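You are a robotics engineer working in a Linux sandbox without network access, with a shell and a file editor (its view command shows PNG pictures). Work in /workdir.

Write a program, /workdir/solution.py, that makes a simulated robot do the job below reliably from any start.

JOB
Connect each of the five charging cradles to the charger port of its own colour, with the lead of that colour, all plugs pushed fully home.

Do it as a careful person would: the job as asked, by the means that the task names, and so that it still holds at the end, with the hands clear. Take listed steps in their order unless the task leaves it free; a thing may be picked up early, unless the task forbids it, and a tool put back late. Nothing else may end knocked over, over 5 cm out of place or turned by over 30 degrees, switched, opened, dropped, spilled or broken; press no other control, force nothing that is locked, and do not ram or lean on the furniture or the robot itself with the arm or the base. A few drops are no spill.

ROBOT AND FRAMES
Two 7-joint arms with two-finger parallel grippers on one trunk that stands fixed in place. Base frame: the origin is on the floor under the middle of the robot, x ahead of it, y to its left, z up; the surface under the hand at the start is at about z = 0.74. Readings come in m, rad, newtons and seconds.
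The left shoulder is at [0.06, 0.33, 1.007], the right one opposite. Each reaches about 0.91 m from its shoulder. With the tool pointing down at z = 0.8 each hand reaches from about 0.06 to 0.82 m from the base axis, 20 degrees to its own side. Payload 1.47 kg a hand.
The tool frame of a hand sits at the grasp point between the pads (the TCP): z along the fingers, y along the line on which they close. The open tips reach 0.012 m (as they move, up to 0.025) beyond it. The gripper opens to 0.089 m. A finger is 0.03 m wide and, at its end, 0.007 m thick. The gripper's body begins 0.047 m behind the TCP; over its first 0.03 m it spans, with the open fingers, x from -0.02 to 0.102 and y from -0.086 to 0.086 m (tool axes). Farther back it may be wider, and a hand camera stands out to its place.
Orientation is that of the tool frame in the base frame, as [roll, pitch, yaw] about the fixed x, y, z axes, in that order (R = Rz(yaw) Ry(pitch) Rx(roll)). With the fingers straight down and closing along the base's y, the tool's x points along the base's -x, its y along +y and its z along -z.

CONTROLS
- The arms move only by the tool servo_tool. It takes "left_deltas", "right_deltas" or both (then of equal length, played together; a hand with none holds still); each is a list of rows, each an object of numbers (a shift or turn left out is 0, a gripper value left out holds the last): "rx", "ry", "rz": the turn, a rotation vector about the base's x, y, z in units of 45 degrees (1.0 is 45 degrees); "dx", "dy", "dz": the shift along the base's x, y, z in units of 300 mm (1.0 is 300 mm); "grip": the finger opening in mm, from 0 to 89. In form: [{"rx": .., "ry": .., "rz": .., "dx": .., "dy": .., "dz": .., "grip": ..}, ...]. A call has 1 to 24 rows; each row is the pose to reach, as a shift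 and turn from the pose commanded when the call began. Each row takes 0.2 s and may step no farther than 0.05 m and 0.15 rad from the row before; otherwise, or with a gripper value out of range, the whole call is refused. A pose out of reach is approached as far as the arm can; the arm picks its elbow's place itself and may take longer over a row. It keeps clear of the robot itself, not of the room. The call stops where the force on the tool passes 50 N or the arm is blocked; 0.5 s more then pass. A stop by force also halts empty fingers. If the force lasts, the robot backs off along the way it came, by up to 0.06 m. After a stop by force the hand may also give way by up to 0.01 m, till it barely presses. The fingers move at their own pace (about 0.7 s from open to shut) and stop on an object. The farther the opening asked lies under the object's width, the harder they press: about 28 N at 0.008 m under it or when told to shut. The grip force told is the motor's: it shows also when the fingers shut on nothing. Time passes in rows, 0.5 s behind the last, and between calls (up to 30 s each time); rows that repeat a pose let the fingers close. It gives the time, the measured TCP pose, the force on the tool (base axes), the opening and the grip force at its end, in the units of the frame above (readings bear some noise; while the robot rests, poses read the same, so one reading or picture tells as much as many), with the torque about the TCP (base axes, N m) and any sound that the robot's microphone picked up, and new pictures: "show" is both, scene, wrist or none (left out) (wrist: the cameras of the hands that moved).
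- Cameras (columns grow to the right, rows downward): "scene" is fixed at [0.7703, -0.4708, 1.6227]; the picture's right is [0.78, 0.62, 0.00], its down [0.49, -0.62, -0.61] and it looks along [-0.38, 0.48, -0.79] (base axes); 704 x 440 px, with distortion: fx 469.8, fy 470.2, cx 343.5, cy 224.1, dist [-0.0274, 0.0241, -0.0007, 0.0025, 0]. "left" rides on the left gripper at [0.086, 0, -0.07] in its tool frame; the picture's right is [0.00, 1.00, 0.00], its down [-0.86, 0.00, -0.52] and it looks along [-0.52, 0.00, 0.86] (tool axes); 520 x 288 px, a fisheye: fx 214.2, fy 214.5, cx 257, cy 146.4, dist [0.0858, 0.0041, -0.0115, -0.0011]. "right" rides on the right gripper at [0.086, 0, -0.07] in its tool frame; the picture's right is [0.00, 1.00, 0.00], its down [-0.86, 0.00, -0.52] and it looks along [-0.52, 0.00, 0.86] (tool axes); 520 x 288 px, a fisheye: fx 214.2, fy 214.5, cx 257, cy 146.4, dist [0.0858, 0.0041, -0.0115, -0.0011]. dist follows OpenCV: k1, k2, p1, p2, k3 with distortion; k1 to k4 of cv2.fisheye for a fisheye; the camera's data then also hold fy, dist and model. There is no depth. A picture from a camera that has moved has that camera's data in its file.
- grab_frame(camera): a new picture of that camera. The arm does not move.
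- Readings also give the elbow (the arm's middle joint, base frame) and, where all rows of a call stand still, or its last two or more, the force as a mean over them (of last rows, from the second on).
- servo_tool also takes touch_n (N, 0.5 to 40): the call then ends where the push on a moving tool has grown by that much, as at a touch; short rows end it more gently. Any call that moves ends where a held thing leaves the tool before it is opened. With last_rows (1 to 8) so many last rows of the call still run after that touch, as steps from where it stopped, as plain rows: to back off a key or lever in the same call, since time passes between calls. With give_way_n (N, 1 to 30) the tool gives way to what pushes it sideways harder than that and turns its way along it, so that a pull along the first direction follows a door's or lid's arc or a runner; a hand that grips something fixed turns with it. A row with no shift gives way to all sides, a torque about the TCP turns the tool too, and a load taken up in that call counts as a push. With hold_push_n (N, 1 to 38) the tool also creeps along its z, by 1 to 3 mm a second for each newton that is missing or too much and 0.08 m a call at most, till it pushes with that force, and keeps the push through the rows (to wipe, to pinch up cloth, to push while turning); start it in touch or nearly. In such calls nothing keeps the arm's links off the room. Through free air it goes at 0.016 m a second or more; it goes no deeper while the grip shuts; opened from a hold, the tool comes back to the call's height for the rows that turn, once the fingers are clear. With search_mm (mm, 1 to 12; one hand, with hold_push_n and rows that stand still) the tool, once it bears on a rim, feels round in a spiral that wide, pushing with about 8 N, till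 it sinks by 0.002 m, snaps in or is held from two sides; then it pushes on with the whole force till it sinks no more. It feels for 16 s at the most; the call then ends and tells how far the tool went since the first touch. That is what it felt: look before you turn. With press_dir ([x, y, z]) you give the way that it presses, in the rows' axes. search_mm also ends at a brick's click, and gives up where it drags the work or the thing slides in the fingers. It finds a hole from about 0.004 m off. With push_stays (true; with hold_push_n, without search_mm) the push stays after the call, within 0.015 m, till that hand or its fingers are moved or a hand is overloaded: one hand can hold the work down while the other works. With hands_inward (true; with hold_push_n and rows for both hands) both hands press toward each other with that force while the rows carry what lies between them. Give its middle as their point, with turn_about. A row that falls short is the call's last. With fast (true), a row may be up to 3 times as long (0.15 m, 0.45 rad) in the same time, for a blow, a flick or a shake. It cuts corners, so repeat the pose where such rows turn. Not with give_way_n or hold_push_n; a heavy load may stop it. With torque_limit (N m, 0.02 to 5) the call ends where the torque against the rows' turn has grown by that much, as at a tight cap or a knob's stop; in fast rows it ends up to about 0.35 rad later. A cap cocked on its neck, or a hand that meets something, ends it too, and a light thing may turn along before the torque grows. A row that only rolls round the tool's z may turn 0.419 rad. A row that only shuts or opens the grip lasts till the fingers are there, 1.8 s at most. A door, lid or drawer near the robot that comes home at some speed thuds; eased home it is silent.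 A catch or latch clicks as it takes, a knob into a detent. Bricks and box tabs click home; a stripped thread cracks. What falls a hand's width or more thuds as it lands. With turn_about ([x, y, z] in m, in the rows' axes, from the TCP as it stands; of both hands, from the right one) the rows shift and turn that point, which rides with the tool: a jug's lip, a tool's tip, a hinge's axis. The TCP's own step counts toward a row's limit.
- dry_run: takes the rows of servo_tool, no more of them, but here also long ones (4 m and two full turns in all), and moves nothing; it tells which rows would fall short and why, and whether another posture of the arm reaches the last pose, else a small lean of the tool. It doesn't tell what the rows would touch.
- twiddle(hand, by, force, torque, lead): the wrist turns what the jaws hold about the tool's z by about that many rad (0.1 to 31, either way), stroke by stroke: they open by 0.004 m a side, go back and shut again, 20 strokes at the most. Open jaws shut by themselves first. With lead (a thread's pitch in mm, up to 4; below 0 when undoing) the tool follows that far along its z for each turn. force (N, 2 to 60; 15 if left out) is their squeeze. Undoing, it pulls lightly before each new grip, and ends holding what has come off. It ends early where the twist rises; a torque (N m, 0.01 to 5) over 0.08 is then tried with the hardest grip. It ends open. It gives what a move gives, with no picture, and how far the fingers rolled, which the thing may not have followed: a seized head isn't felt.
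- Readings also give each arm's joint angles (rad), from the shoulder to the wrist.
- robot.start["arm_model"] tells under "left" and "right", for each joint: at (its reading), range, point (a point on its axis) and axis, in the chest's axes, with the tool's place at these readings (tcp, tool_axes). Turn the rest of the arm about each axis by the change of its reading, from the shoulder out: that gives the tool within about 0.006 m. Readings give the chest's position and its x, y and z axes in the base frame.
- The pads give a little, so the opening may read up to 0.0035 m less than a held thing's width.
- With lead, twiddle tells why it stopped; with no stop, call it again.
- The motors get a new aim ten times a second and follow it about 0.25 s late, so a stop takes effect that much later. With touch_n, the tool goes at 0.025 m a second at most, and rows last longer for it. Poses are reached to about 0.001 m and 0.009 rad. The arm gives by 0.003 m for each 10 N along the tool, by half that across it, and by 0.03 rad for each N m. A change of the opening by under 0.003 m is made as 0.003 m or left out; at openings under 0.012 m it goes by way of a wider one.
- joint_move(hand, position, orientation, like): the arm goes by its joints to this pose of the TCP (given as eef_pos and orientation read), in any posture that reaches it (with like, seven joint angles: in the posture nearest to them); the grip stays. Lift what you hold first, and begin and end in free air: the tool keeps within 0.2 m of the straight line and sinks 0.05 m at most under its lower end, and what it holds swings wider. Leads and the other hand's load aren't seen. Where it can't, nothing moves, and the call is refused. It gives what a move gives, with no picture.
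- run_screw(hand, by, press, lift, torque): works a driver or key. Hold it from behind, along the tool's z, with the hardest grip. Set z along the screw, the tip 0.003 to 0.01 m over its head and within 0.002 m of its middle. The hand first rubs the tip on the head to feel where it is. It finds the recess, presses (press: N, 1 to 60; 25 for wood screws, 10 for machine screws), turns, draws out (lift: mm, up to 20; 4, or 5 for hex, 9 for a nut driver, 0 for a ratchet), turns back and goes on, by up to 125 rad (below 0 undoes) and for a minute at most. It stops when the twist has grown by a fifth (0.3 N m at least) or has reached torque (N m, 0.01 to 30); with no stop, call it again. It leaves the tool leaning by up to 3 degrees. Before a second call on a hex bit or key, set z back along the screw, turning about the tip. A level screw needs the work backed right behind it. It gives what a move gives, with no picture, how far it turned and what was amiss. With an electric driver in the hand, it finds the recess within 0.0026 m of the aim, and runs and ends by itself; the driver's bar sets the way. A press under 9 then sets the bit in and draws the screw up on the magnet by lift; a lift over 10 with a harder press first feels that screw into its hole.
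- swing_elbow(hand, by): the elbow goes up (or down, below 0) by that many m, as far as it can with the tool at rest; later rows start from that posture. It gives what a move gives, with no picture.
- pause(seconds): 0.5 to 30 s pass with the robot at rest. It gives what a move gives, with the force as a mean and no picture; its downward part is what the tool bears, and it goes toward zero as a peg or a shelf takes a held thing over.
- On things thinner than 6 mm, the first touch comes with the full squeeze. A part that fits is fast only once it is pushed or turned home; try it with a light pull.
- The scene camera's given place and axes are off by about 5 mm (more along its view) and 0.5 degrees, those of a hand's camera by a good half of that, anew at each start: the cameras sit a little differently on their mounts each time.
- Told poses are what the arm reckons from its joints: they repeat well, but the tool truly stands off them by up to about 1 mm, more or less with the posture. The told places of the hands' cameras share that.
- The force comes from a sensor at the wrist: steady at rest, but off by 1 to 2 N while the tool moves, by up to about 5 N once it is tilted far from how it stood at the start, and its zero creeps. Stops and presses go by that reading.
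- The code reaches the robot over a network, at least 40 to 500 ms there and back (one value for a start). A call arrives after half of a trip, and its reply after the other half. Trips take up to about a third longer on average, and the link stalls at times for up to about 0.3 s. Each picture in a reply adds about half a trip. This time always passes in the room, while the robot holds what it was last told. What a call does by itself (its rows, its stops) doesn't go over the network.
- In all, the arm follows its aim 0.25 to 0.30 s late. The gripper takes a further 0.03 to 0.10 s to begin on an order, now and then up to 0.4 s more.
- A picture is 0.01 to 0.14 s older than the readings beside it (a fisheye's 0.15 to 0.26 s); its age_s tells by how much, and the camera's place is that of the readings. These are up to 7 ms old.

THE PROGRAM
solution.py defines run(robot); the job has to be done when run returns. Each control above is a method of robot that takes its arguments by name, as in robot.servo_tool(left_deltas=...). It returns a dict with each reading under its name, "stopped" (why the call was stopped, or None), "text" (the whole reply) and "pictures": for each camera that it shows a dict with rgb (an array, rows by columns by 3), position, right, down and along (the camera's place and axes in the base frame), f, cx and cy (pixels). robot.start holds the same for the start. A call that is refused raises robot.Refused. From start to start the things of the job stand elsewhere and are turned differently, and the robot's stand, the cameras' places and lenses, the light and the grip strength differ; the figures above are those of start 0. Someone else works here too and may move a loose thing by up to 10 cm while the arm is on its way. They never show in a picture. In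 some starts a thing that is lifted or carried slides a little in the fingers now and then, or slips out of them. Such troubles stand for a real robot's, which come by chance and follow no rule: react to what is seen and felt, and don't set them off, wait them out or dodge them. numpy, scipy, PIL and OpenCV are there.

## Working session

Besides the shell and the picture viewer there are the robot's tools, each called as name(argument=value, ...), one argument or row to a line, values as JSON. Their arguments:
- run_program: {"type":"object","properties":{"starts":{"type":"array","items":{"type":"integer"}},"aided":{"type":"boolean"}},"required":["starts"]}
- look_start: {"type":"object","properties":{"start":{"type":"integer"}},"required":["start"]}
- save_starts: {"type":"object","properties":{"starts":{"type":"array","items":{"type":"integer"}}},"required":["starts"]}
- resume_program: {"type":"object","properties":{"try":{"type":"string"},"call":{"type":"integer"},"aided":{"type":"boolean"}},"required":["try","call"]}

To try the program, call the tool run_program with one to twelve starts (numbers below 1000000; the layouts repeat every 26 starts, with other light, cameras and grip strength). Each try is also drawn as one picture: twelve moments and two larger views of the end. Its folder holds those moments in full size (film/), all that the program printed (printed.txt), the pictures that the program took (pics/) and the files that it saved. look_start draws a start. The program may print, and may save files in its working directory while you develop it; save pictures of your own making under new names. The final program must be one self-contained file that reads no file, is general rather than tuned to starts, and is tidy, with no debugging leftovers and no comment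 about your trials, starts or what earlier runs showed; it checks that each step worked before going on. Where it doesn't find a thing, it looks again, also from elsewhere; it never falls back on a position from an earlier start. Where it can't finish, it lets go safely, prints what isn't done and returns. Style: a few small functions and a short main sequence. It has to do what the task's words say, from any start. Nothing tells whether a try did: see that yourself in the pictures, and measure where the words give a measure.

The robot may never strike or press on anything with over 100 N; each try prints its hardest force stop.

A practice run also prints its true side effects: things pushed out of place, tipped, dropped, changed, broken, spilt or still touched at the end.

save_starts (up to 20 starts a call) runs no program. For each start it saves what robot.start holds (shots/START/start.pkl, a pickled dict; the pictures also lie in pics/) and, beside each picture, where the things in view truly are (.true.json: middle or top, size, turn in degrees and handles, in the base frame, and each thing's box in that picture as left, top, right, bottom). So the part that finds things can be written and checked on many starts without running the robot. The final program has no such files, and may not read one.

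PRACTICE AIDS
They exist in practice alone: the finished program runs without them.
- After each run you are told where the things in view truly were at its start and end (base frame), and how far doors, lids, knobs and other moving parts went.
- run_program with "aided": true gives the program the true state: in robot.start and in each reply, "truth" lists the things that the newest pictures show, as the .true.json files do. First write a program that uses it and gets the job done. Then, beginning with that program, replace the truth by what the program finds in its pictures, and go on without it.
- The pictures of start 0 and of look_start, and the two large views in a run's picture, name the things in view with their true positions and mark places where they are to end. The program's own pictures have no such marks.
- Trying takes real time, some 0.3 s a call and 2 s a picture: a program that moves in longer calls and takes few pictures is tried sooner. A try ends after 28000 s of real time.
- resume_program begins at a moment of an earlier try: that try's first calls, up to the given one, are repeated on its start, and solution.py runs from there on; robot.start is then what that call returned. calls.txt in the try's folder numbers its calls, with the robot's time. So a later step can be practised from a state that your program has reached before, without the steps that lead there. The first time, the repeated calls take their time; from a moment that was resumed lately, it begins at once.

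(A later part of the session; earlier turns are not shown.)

View /workdir/runs/032_start1038/film.png

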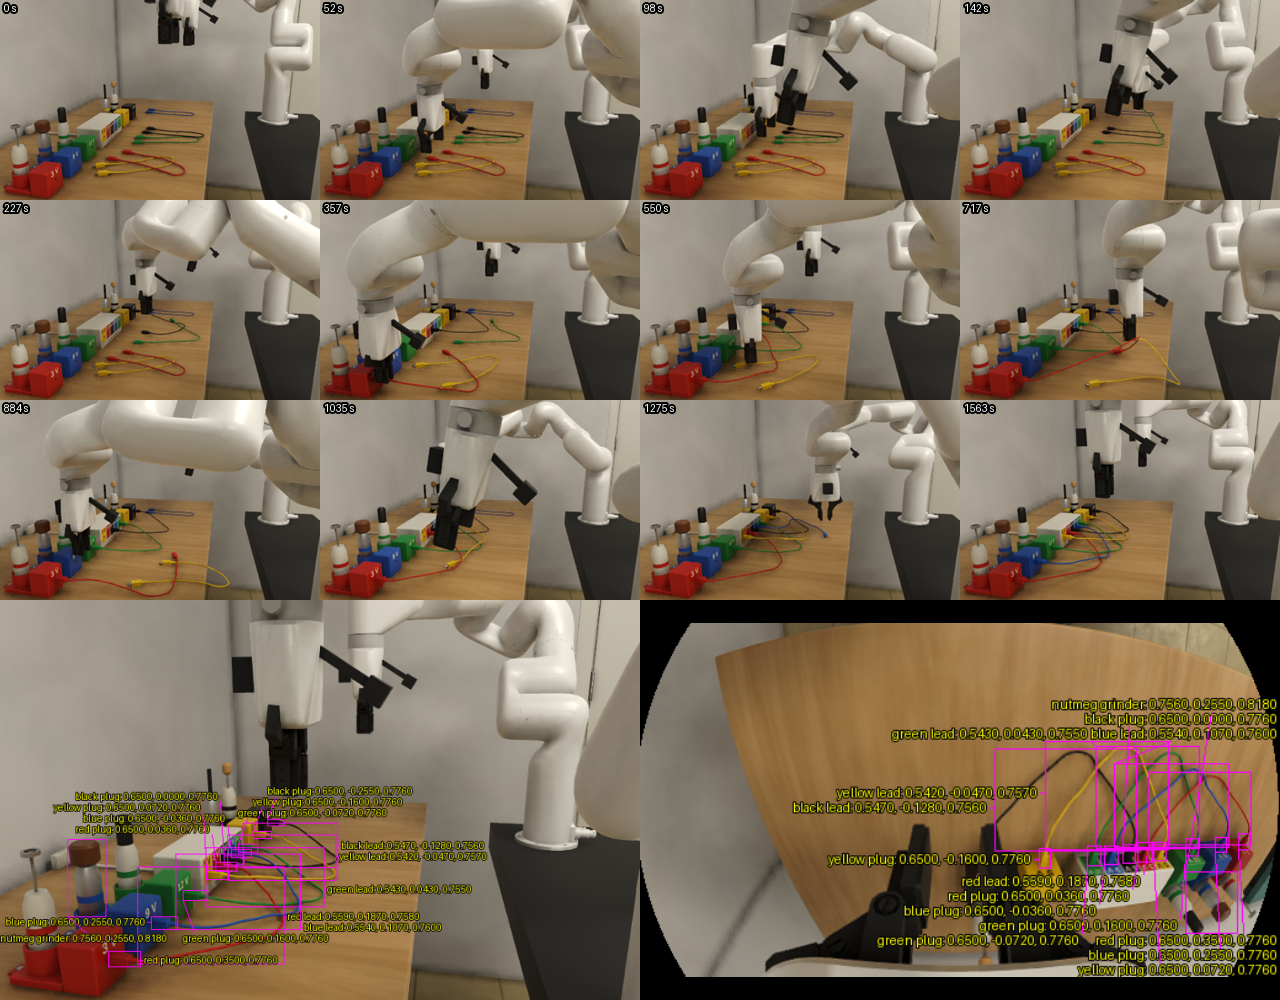

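run_program(
  starts=[2083,2086,2087,2089,2090,2091,2094,2095,2097,2099,2101,2103],
)

```text
start 2083: the program ran to its end; ended at 1311 s after 798 calls; force stops 0; side effects: none; picture: runs/033_start2083/film.png
truly, at the start (base frame, m): red lead middle [0.487, 0.16, 0.742]; red plug middle [0.606, 0.202, 0.746], turned -82.0 degrees; red plug middle [0.612, 0.154, 0.746], turned -82.0 degrees; blue lead middle [0.37, -0.234, 0.743]; blue plug middle [0.489, -0.221, 0.746], turned -103.0 degrees; blue plug middle [0.494, -0.264, 0.746], turned -89.0 degrees; green lead middle [0.427, 0.038, 0.742]; green plug middle [0.545, 0.081, 0.746], turned -81.0 degrees; green plug middle [0.552, 0.033, 0.746], turned -81.0 degrees; yellow lead middle [0.392, 0.341, 0.742]; yellow plug middle [0.513, 0.309, 0.746], turned -116.0 degrees; yellow plug middle [0.493, 0.266, 0.746], turned -116.0 degrees; black lead middle [0.49, -0.208, 0.742]; black plug middle [0.592, -0.141, 0.746], turned -75.0 degrees; black plug middle [0.616, -0.184, 0.746], turned -66.0 degrees
truly, at the end (base frame, m): red lead middle [0.562, 0.243, 0.757]; red plug middle [0.65, 0.4, 0.776], turned -90.0 degrees; red plug middle [0.65, 0.086, 0.776], turned -90.0 degrees; blue lead middle [0.555, 0.158, 0.759]; blue plug middle [0.65, 0.305, 0.776], turned -90.0 degrees; blue plug middle [0.65, 0.014, 0.776], turned -90.0 degrees; green lead middle [0.543, 0.094, 0.756]; green plug middle [0.65, 0.21, 0.776], turned -90.0 degrees; green plug middle [0.65, -0.022, 0.776], turned -90.0 degrees; yellow lead middle [0.542, 0.007, 0.757]; yellow plug middle [0.65, 0.122, 0.776], turned -90.0 degrees; yellow plug middle [0.65, -0.11, 0.776], turned -89.0 degrees; black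 lead middle [0.546, -0.078, 0.757]; black plug middle [0.65, 0.05, 0.776], turned -90.0 degrees; black plug middle [0.65, -0.205, 0.776], turned -90.0 degrees; nutmeg grinder middle [0.756, 0.305, 0.818], turned -90.0 degrees

start 2086: the program ran to its end; ended at 1148 s after 678 calls; force stops 0; side effects: none; picture: runs/033_start2086/film.png
truly, at the start (base frame, m): red lead middle [0.422, 0.244, 0.742]; red plug middle [0.547, 0.26, 0.746], turned -94.0 degrees; red plug middle [0.544, 0.212, 0.746], turned -94.0 degrees; blue lead middle [0.539, -0.198, 0.742]; blue plug middle [0.655, -0.245, 0.746], turned -123.0 degrees; blue plug middle [0.629, -0.286, 0.746], turned -123.0 degrees; green lead middle [0.461, 0.083, 0.742]; green plug middle [0.586, 0.073, 0.746], turned -105.0 degrees; green plug middle [0.573, 0.027, 0.746], turned -105.0 degrees; yellow lead middle [0.35, 0.377, 0.741]; yellow plug middle [0.476, 0.378, 0.746], turned -101.0 degrees; yellow plug middle [0.467, 0.331, 0.746], turned -101.0 degrees; black lead middle [0.455, -0.011, 0.742]; black plug middle [0.573, -0.051, 0.746], turned -120.0 degrees; black plug middle [0.549, -0.093, 0.746], turned -120.0 degrees
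truly, at the end (base frame, m): red lead middle [0.562, 0.293, 0.757]; red plug middle [0.65, 0.45, 0.776], turned -90.0 degrees; red plug middle [0.65, 0.136, 0.776], turned -90.0 degrees; blue lead middle [0.554, 0.206, 0.759]; blue plug middle [0.65, 0.355, 0.776], turned -89.0 degrees; blue plug middle [0.65, 0.064, 0.776], turned -90.0 degrees; green lead middle [0.543, 0.144, 0.755]; green plug middle [0.65, 0.26, 0.776], turned -90.0 degrees; green plug middle [0.65, 0.028, 0.776], turned -90.0 degrees; yellow lead middle [0.542, 0.057, 0.758]; yellow plug middle [0.65, 0.172, 0.776], turned -90.0 degrees; yellow plug middle [0.65, -0.06, 0.776], turned -90.0 degrees; black lead middle [0.547, -0.027, 0.757]; black plug middle [0.65, 0.1, 0.776], turned -90.0 degrees; black plug middle [0.65, -0.155, 0.776], turned -90.0 degrees; nutmeg grinder middle [0.756, 0.355, 0.818], turned -90.0 degrees

start 2087: the program ran to its end; ended at 1194 s after 636 calls; force stops 0; side effects: none; picture: runs/033_start2087/film.png
truly, at the start (base frame, m): red lead middle [0.526, 0.052, 0.742]; red plug middle [0.651, 0.047, 0.746], turned -103.0 degrees; red plug middle [0.64, 0.0, 0.746], turned -103.0 degrees; blue lead middle [0.506, -0.311, 0.742]; blue plug middle [0.632, -0.32, 0.746], turned -105.0 degrees; blue plug middle [0.619, -0.366, 0.746], turned -105.0 degrees; green lead middle [0.519, -0.095, 0.742]; green plug middle [0.634, -0.144, 0.746], turned -124.0 degrees; green plug middle [0.607, -0.184, 0.746], turned -124.0 degrees; yellow lead middle [0.382, 0.167, 0.74]; yellow plug middle [0.503, 0.2, 0.746], turned -86.0 degrees; yellow plug middle [0.506, 0.152, 0.746], turned -86.0 degrees; black lead middle [0.511, -0.243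, 0.742]; black plug middle [0.636, -0.234, 0.746], turned -97.0 degrees; black plug middle [0.631, -0.282, 0.746], turned -97.0 degrees; honey stirrer middle [0.806, -0.355, 0.831], turned -90.0 degrees
truly, at the end (base frame, m): red lead middle [0.611, 0.093, 0.757]; red plug middle [0.7, 0.25, 0.776], turned -90.0 degrees; red plug middle [0.7, -0.064, 0.776], turned -90.0 degrees; blue lead middle [0.604, 0.008, 0.759]; blue plug middle [0.7, 0.155, 0.776], turned -90.0 degrees; blue plug middle [0.7, -0.136, 0.776], turned -90.0 degrees; green lead middle [0.593, -0.055, 0.755]; green plug middle [0.7, 0.06, 0.776], turned -90.0 degrees; green plug middle [0.7, -0.172, 0.776], turned -90.0 degrees; yellow lead middle [0.592, -0.142, 0.759]; yellow plug middle [0.7, -0.028, 0.776], turned -90.0 degrees; yellow plug middle [0.7, -0.26, 0.776], turned -90.0 degrees; black lead middle [0.597, -0.227, 0.756]; black plug middle [0.7, -0.1, 0.776], turned -90.0 degrees; black plug middle [0.7, -0.355, 0.776], turned -90.0 degrees; honey stirrer middle [0.806, -0.355, 0.831], turned -90.0 degrees

start 2089: the program ran to its end; ended at 989 s after 607 calls; force stops 0; side effects: none; picture: runs/033_start2089/film.png
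truly, at the start (base frame, m): red lead middle [0.495, 0.179, 0.742]; red plug middle [0.601, 0.246, 0.746], turned -68.0 degrees; red plug middle [0.619, 0.202, 0.746], turned -72.0 degrees; blue lead middle [0.521, -0.267, 0.742]; blue plug middle [0.646, -0.255, 0.746], turned -95.0 degrees; blue plug middle [0.642, -0.303, 0.746], turned -95.0 degrees; green lead middle [0.534, 0.1, 0.743]; green plug middle [0.65, 0.053, 0.746], turned -121.0 degrees; green plug middle [0.625, 0.012, 0.746], turned -121.0 degrees; yellow lead middle [0.534, 0.437, 0.742]; yellow plug middle [0.654, 0.473, 0.746], turned -84.0 degrees; yellow plug middle [0.659, 0.425, 0.746], turned -84.0 degrees; black lead middle [0.502, -0.118, 0.742]; black plug middle [0.62, -0.077, 0.746], turned -82.0 degrees; black plug middle [0.627, -0.125, 0.746], turned -82.0 degrees; candle lighter middle [0.806, -0.06, 0.832], turned -90.0 degrees
truly, at the end (base frame, m): red lead middle [0.611, 0.294, 0.756]; red plug middle [0.7, 0.45, 0.776], turned -90.0 degrees; red plug middle [0.7, 0.136, 0.776], turned -90.0 degrees; blue lead middle [0.604, 0.207, 0.759]; blue plug middle [0.7, 0.355, 0.776], turned -90.0 degrees; blue plug middle [0.7, 0.064, 0.776], turned -90.0 degrees; green lead middle [0.593, 0.144, 0.754]; green plug middle [0.7, 0.26, 0.776], turned -90.0 degrees; green plug middle [0.7, 0.028, 0.776], turned -90.0 degrees; yellow lead middle [0.592, 0.058, 0.758]; yellow plug middle [0.7, 0.172, 0.776], turned -90.0 degrees; yellow plug middle [0.7, -0.06, 0.776], turned -90.0 degrees; black lead middle [0.597, -0.027, 0.756]; black plug middle [0.7, 0.1, 0.776], turned -90.0 degrees; black plug middle [0.7, -0.155, 0.776], turned -90.0 degrees; nutmeg grinder middle [0.806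, 0.355, 0.818], turned -90.0 degrees

start 2090: the program ran to its end; ended at 1277 s after 744 calls; force stops 0; side effects: none; picture: runs/033_start2090/film.png
truly, at the start (base frame, m): red lead middle [0.459, 0.074, 0.743]; red plug middle [0.594, 0.109, 0.746], turned -83.0 degrees; red plug middle [0.567, 0.063, 0.746], turned -75.0 degrees; blue lead middle [0.369, -0.351, 0.742]; blue plug middle [0.48, -0.293, 0.746], turned -73.0 degrees; blue plug middle [0.494, -0.339, 0.746], turned -73.0 degrees; green lead middle [0.488, -0.01, 0.742]; green plug middle [0.611, -0.033, 0.746], turned -111.0 degrees; green plug middle [0.594, -0.078, 0.746], turned -113.0 degrees; yellow lead middle [0.426, 0.334, 0.742]; yellow plug middle [0.549, 0.313, 0.746], turned -111.0 degrees; yellow plug middle [0.532, 0.268, 0.746], turned -111.0 degrees; black lead middle [0.399, -0.117, 0.742]; black plug middle [0.522, -0.092, 0.746], turned -90.0 degrees; black plug middle [0.523, -0.14, 0.746], turned -90.0 degrees
truly, at the end (base frame, m): red lead middle [0.561, 0.195, 0.756]; red plug middle [0.65, 0.35, 0.776], turned -90.0 degrees; red plug middle [0.65, 0.036, 0.776], turned -90.0 degrees; blue lead middle [0.554, 0.109, 0.758]; blue plug middle [0.65, 0.255, 0.776], turned -90.0 degrees; blue plug middle [0.65, -0.036, 0.776], turned -90.0 degrees; green lead middle [0.543, 0.044, 0.755]; green plug middle [0.65, 0.16, 0.776], turned -90.0 degrees; green plug middle [0.65, -0.072, 0.776], turned -90.0 degrees; yellow lead middle [0.542, -0.042, 0.757]; yellow plug middle [0.65, 0.072, 0.776], turned -90.0 degrees; yellow plug middle [0.65, -0.16, 0.776], turned -90.0 degrees; black lead middle [0.547, -0.128, 0.756]; black plug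 middle [0.65, 0.0, 0.776], turned -90.0 degrees; black plug middle [0.65, -0.255, 0.776], turned -90.0 degrees; nutmeg grinder middle [0.756, 0.255, 0.818], turned -90.0 degrees

start 2091: the program ran to its end; ended at 1067 s after 680 calls; force stops 0; side effects: none; picture: runs/033_start2091/film.png
truly, at the start (base frame, m): red lead middle [0.417, 0.104, 0.742]; red plug middle [0.542, 0.112, 0.746], turned -97.0 degrees; red plug middle [0.536, 0.065, 0.746], turned -97.0 degrees; blue lead middle [0.522, -0.527, 0.742]; blue plug middle [0.614, -0.441, 0.746], turned -58.0 degrees; blue plug middle [0.639, -0.482, 0.746], turned -58.0 degrees; green lead middle [0.415, -0.073, 0.742]; green plug middle [0.54, -0.082, 0.746], turned -105.0 degrees; green plug middle [0.527, -0.128, 0.746], turned -105.0 degrees; yellow lead middle [0.499, 0.202, 0.742]; yellow plug middle [0.624, 0.205, 0.746], turned -100.0 degrees; yellow plug middle [0.616, 0.158, 0.746], turned -100.0 degrees; black lead middle [0.383, -0.249, 0.742]; black plug middle [0.496, -0.195, 0.746], turned -75.0 degrees; black plug middle [0.508, -0.241, 0.746], turned -75.0 degrees; honey stirrer middle [0.756, -0.355, 0.831], turned -90.0 degrees
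truly, at the end (base frame, m): red lead middle [0.561, 0.092, 0.757]; red plug middle [0.65, 0.25, 0.776], turned -90.0 degrees; red plug middle [0.65, -0.064, 0.776], turned -90.0 degrees; blue lead middle [0.554, 0.007, 0.759]; blue plug middle [0.65, 0.155, 0.776], turned -90.0 degrees; blue plug middle [0.65, -0.136, 0.776], turned -90.0 degrees; green lead middle [0.543, -0.056, 0.754]; green plug middle [0.65, 0.06, 0.776], turned -90.0 degrees; green plug middle [0.65, -0.172, 0.776], turned -90.0 degrees; yellow lead middle [0.542, -0.142, 0.758]; yellow plug middle [0.65, -0.028, 0.776], turned -90.0 degrees; yellow plug middle [0.65, -0.26, 0.776], turned -90.0 degrees; black lead middle [0.547, -0.228, 0.757]; black plug middle [0.65, -0.1, 0.776], turned -90.0 degrees; black plug middle [0.65, -0.355, 0.776], turned -90.0 degrees; honey stirrer middle [0.756, -0.355, 0.831], turned -90.0 degrees

start 2094: the program ran to its end; ended at 1206 s after 705 calls; force stops 0; side effects: none; picture: runs/033_start2094/film.png
truly, at the start (base frame, m): red lead middle [0.447, 0.109, 0.742]; red plug middle [0.542, 0.19, 0.746], turned -60.0 degrees; red plug middle [0.566, 0.149, 0.746], turned -60.0 degrees; blue lead middle [0.436, -0.341, 0.742]; blue plug middle [0.548, -0.283, 0.746], turned -73.0 degrees; blue plug middle [0.562, -0.329, 0.746], turned -73.0 degrees; green lead middle [0.454, -0.028, 0.743]; green plug middle [0.561, 0.042, 0.746], turned -61.0 degrees; green plug middle [0.571, 0.002, 0.746], turned -64.0 degrees; yellow lead middle [0.495, 0.289, 0.742]; yellow plug middle [0.607, 0.344, 0.746], turned -75.0 degrees; yellow plug middle [0.62, 0.298, 0.746], turned -75.0 degrees; black lead middle [0.468, -0.113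, 0.742]; black plug middle [0.593, -0.123, 0.746], turned -98.0 degrees; black plug middle [0.58, -0.168, 0.746], turned -106.0 degrees; nutmeg grinder middle [0.756, 0.305, 0.818], turned -90.0 degrees
truly, at the end (base frame, m): red lead middle [0.561, 0.243, 0.757]; red plug middle [0.65, 0.4, 0.776], turned -90.0 degrees; red plug middle [0.65, 0.086, 0.776], turned -90.0 degrees; blue lead middle [0.554, 0.158, 0.759]; blue plug middle [0.65, 0.305, 0.776], turned -90.0 degrees; blue plug middle [0.65, 0.014, 0.776], turned -90.0 degrees; green lead middle [0.543, 0.095, 0.754]; green plug middle [0.65, 0.21, 0.776], turned -90.0 degrees; green plug middle [0.65, -0.022, 0.776], turned -90.0 degrees; yellow lead middle [0.542, 0.008, 0.758]; yellow plug middle [0.65, 0.122, 0.776], turned -90.0 degrees; yellow plug middle [0.65, -0.11, 0.776], turned -90.0 degrees; black lead middle [0.547, -0.077, 0.756]; black plug middle [0.65, 0.05, 0.776], turned -90.0 degrees; black plug middle [0.65, -0.205, 0.776], turned -90.0 degrees; nutmeg grinder middle [0.756, 0.305, 0.818], turned -90.0 degrees

start 2095: the program ran to its end; ended at 1135 s after 730 calls; force stops 0; side effects: none; picture: runs/033_start2095/film.png
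truly, at the start (base frame, m): red lead middle [0.356, 0.154, 0.743]; red plug middle [0.484, 0.136, 0.746], turned -110.0 degrees; red plug middle [0.465, 0.1, 0.746], turned -106.0 degrees; blue lead middle [0.369, -0.36, 0.742]; blue plug middle [0.477, -0.295, 0.746], turned -70.0 degrees; blue plug middle [0.493, -0.341, 0.746], turned -70.0 degrees; green lead middle [0.427, 0.119, 0.742]; green plug middle [0.554, 0.099, 0.746], turned -111.0 degrees; green plug middle [0.531, 0.056, 0.746], turned -107.0 degrees; yellow lead middle [0.418, 0.335, 0.742]; yellow plug middle [0.536, 0.377, 0.746], turned -82.0 degrees; yellow plug middle [0.543, 0.33, 0.746], turned -82.0 degrees; black lead middle [0.429, -0.083, 0.742]; black plug middle [0.553, -0.106, 0.746], turned -112.0 degrees; black plug middle [0.535, -0.15, 0.746], turned -112.0 degrees; candle lighter middle [0.706, -0.16, 0.832], turned -90.0 degrees
truly, at the end (base frame, m): red lead middle [0.511, 0.193, 0.758]; red plug middle [0.6, 0.35, 0.776], turned -90.0 degrees; red plug middle [0.6, 0.036, 0.776], turned -90.0 degrees; blue lead middle [0.504, 0.109, 0.759]; blue plug middle [0.6, 0.255, 0.776], turned -90.0 degrees; blue plug middle [0.6, -0.036, 0.776], turned -91.0 degrees; green lead middle [0.493, 0.044, 0.755]; green plug middle [0.6, 0.16, 0.776], turned -90.0 degrees; green plug middle [0.6, -0.072, 0.776], turned -90.0 degrees; yellow lead middle [0.492, -0.041, 0.758]; yellow plug middle [0.6, 0.072, 0.776], turned -90.0 degrees; yellow plug middle [0.6, -0.16, 0.776], turned -91.0 degrees; black lead middle [0.497, -0.127, 0.756]; black plug middle [0.6, 0.0, 0.776], turned -90.0 degrees; black plug middle [0.6, -0.255, 0.776], turned -90.0 degrees; nutmeg grinder middle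 [0.706, 0.255, 0.818], turned -90.0 degrees

start 2097: the program ran to its end; ended at 1200 s after 677 calls; force stops 0; side effects: none; picture: runs/033_start2097/film.png
truly, at the start (base frame, m): red lead middle [0.432, 0.165, 0.742]; red plug middle [0.551, 0.126, 0.746], turned -120.0 degrees; red plug middle [0.528, 0.084, 0.746], turned -120.0 degrees; blue lead middle [0.504, -0.321, 0.742]; blue plug middle [0.616, -0.377, 0.746], turned -128.0 degrees; blue plug middle [0.587, -0.415, 0.746], turned -128.0 degrees; green lead middle [0.495, -0.037, 0.742]; green plug middle [0.62, -0.028, 0.746], turned -97.0 degrees; green plug middle [0.614, -0.076, 0.746], turned -97.0 degrees; yellow lead middle [0.414, 0.268, 0.742]; yellow plug middle [0.528, 0.32, 0.746], turned -75.0 degrees; yellow plug middle [0.54, 0.274, 0.746], turned -76.0 degrees; black lead middle [0.407, -0.126, 0.742]; black plug middle [0.527, -0.092, 0.746], turned -85.0 degrees; black plug middle [0.532, -0.14, 0.746], turned -85.0 degrees; honey stirrer middle [0.756, -0.305, 0.831], turned -90.0 degrees
truly, at the end (base frame, m): red lead middle [0.561, 0.143, 0.756]; red plug middle [0.65, 0.3, 0.776], turned -90.0 degrees; red plug middle [0.65, -0.014, 0.775], turned -90.0 degrees; blue lead middle [0.554, 0.058, 0.759]; blue plug middle [0.65, 0.205, 0.776], turned -90.0 degrees; blue plug middle [0.65, -0.086, 0.776], turned -90.0 degrees; green lead middle [0.543, -0.006, 0.756]; green plug middle [0.65, 0.11, 0.776], turned -90.0 degrees; green plug middle [0.65, -0.122, 0.776], turned -90.0 degrees; yellow lead middle [0.542, -0.092, 0.757]; yellow plug middle [0.65, 0.022, 0.776], turned -90.0 degrees; yellow plug middle [0.65, -0.21, 0.776],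 turned -90.0 degrees; black lead middle [0.547, -0.178, 0.756]; black plug middle [0.65, -0.05, 0.776], turned -90.0 degrees; black plug middle [0.65, -0.305, 0.776], turned -90.0 degrees; honey stirrer middle [0.756, -0.305, 0.831], turned -90.0 degrees

start 2099: the program ran to its end; ended at 1210 s after 706 calls; force stops 0; side effects: none; picture: runs/033_start2099/film.png
truly, at the start (base frame, m): red lead middle [0.434, 0.217, 0.742]; red plug middle [0.551, 0.263, 0.746], turned -79.0 degrees; red plug middle [0.56, 0.216, 0.746], turned -79.0 degrees; blue lead middle [0.439, -0.222, 0.742]; blue plug middle [0.564, -0.235, 0.746], turned -107.0 degrees; blue plug middle [0.55, -0.281, 0.746], turned -107.0 degrees; green lead middle [0.488, 0.006, 0.742]; green plug middle [0.605, 0.051, 0.746], turned -80.0 degrees; green plug middle [0.613, 0.003, 0.746], turned -80.0 degrees; yellow lead middle [0.461, 0.443, 0.742]; yellow plug middle [0.586, 0.446, 0.746], turned -100.0 degrees; yellow plug middle [0.578, 0.399, 0.746], turned -100.0 degrees; black lead middle [0.419, -0.083, 0.742]; black plug middle [0.544, -0.098, 0.746], turned -108.0 degrees; black plug middle [0.529, -0.144, 0.746], turned -108.0 degrees
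truly, at the end (base frame, m): red lead middle [0.561, 0.241, 0.758]; red plug middle [0.65, 0.4, 0.776], turned -90.0 degrees; red plug middle [0.65, 0.086, 0.776], turned -90.0 degrees; blue lead middle [0.555, 0.158, 0.759]; blue plug middle [0.65, 0.305, 0.776], turned -90.0 degrees; blue plug middle [0.65, 0.014, 0.776], turned -90.0 degrees; green lead middle [0.543, 0.094, 0.754]; green plug middle [0.65, 0.21, 0.776], turned -90.0 degrees; green plug middle [0.65, -0.022, 0.776], turned -90.0 degrees; yellow lead middle [0.542, 0.008, 0.758]; yellow plug middle [0.65, 0.122, 0.776], turned -90.0 degrees; yellow plug middle [0.65, -0.11, 0.776], turned -90.0 degrees; black lead middle [0.547, -0.078, 0.757]; black plug middle [0.65, 0.05, 0.776], turned -90.0 degrees; black plug middle [0.65, -0.205, 0.776], turned -90.0 degrees; nutmeg grinder middle [0.756, 0.305, 0.818], turned -90.0 degrees

start 2101: the program ran to its end; ended at 1169 s after 748 calls; force stops 0; side effects: none; picture: runs/033_start2101/film.png
truly, at the start (base frame, m): red lead middle [0.371, 0.255, 0.742]; red plug middle [0.497, 0.249, 0.746], turned -103.0 degrees; red plug middle [0.486, 0.202, 0.746], turned -103.0 degrees; blue lead middle [0.378, -0.213, 0.742]; blue plug middle [0.496, -0.256, 0.746], turned -121.0 degrees; blue plug middle [0.472, -0.298, 0.746], turned -121.0 degrees; green lead middle [0.4, -0.038, 0.742]; green plug middle [0.517, 0.01, 0.746], turned -81.0 degrees; green plug middle [0.524, -0.037, 0.746], turned -82.0 degrees; yellow lead middle [0.387, 0.358, 0.742]; yellow plug middle [0.512, 0.367, 0.746], turned -97.0 degrees; yellow plug middle [0.507, 0.32, 0.746], turned -97.0 degrees; black lead middle [0.42, -0.081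, 0.744]; black plug middle [0.538, -0.089, 0.746], turned -107.0 degrees; black plug middle [0.541, -0.129, 0.746], turned -111.0 degrees; nutmeg grinder middle [0.706, 0.305, 0.818], turned -90.0 degrees
truly, at the end (base frame, m): red lead middle [0.511, 0.243, 0.757]; red plug middle [0.6, 0.4, 0.776], turned -90.0 degrees; red plug middle [0.6, 0.086, 0.776], turned -90.0 degrees; blue lead middle [0.504, 0.157, 0.759]; blue plug middle [0.6, 0.305, 0.776], turned -90.0 degrees; blue plug middle [0.6, 0.014, 0.776], turned -90.0 degrees; green lead middle [0.493, 0.094, 0.754]; green plug middle [0.6, 0.21, 0.776], turned -90.0 degrees; green plug middle [0.6, -0.022, 0.776], turned -90.0 degrees; yellow lead middle [0.492, 0.008, 0.758]; yellow plug middle [0.6, 0.122, 0.776], turned -90.0 degrees; yellow plug middle [0.6, -0.11, 0.776], turned -90.0 degrees; black lead middle [0.497, -0.077, 0.757]; black plug middle [0.6, 0.05, 0.776], turned -90.0 degrees; black plug middle [0.6, -0.205, 0.776], turned -90.0 degrees; nutmeg grinder middle [0.706, 0.305, 0.818], turned -90.0 degrees

start 2103: the program ran to its end; ended at 1104 s after 708 calls; force stops 0; side effects: none; picture: runs/033_start2103/film.png
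truly, at the start (base frame, m): red lead middle [0.429, 0.174, 0.743]; red plug middle [0.551, 0.213, 0.746], turned -80.0 degrees; red plug middle [0.552, 0.173, 0.746], turned -84.0 degrees; blue lead middle [0.406, -0.309, 0.742]; blue plug middle [0.514, -0.245, 0.746], turned -70.0 degrees; blue plug middle [0.53, -0.29, 0.746], turned -70.0 degrees; green lead middle [0.442, 0.12, 0.743]; green plug middle [0.568, 0.11, 0.746], turned -103.0 degrees; green plug middle [0.554, 0.064, 0.746], turned -105.0 degrees; yellow lead middle [0.39, 0.344, 0.742]; yellow plug middle [0.516, 0.343, 0.746], turned -102.0 degrees; yellow plug middle [0.506, 0.296, 0.746], turned -102.0 degrees; black lead middle [0.458, -0.11, 0.742]; black plug middle [0.575, -0.156, 0.746], turned -123.0 degrees; black plug middle [0.549, -0.197, 0.746], turned -123.0 degrees; electric corkscrew middle [0.756, 0.16, 0.824], turned -90.0 degrees
truly, at the end (base frame, m): red lead middle [0.582, 0.191, 0.764]; red plug middle [0.65, 0.036, 0.776], turned -90.0 degrees; red plug middle [0.65, 0.35, 0.776], turned -90.0 degrees; blue lead middle [0.554, 0.108, 0.758]; blue plug middle [0.65, 0.255, 0.776], turned -90.0 degrees; blue plug middle [0.65, -0.036, 0.776], turned -90.0 degrees; green lead middle [0.556, 0.074, 0.754]; green plug middle [0.65, 0.16, 0.776], turned -90.0 degrees; green plug middle [0.65, -0.072, 0.776], turned -90.0 degrees; yellow lead middle [0.542, -0.043, 0.758]; yellow plug middle [0.65, 0.072, 0.776], turned -90.0 degrees; yellow plug middle [0.65, -0.16, 0.776], turned -90.0 degrees; black lead middle [0.547, -0.127, 0.756]; black plug middle [0.65, 0.0, 0.776], turned -90.0 degrees; black plug middle [0.65, -0.255, 0.776], turned -90.0 degrees; nutmeg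 grinder middle [0.756, 0.255, 0.818], turned -90.0 degrees
```

```bash
cd /workdir; cat runs/033*/printed.txt | wc -c; cmp solution.py runs/033_start2103/solution.py && cmp solution.py runs/032_start1026/solution.py && echo same; sed -n 1,8p solution.py; tail -32 solution.py
```

```text
0
same
"""Connects each charging cradle to the charger port of its colour with the lead of that colour.

The hand cameras measure the row of sockets.  Then, move by move, the program finds the loose plugs, frees or
shifts one where need be, and pushes it in till it snaps.  At last it grips each plug once more and presses it home.

Lengths are in metres, angles in radians, forces in newtons.  A plug's place is the middle of the
front face of its body, and its yaw is the way its barrel points.  A socket's name is (colour, kind).
"""
            make_move(bench, move)
        else:
            check_sockets(bench)
            bench.setbacks.clear()
            checks += 1
            if (bench.all_filled() and not bench.heard_pop()) or checks == MOST_CHECKS:
                return


def withdraw(bench):
    """Lets go of whatever is still held and takes both hands up and away from the row."""
    for arm in bench.arms:
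        if holds_lead(arm):
            lay_down(arm)
        arm.rise(TABLE + 0.2)
    for arm in sorted(bench.arms, key=lambda arm: arm.side * arm.position[1]):
        arm.go(np.array([0.45, 0.3 * arm.side, TABLE + 0.26]), 0, 0)


def run(robot):
    bench = Bench(robot)
    try:
        bench.survey()
        for arm in bench.arms:
            bench.measure_sockets(arm)
        connect_all(bench)
    except robot.Refused as refusal:
        print("stopped, because a move was refused:", refusal)
    withdraw(bench)
    for name in itertools.product(COLOURS, KINDS):
        if name not in bench.filled:
            print("not done: the %s %s is not plugged in" % name)
```

```bash
cd /workdir && cmp solution.py tools/final_v10.py && echo identical && wc -l solution.py && python -m py_compile solution.py && echo compiles && grep -nE "open\(|pickle|imwrite|np\.load|truth" solution.py | head
```

```text
identical
1104 solution.py
compiles
```

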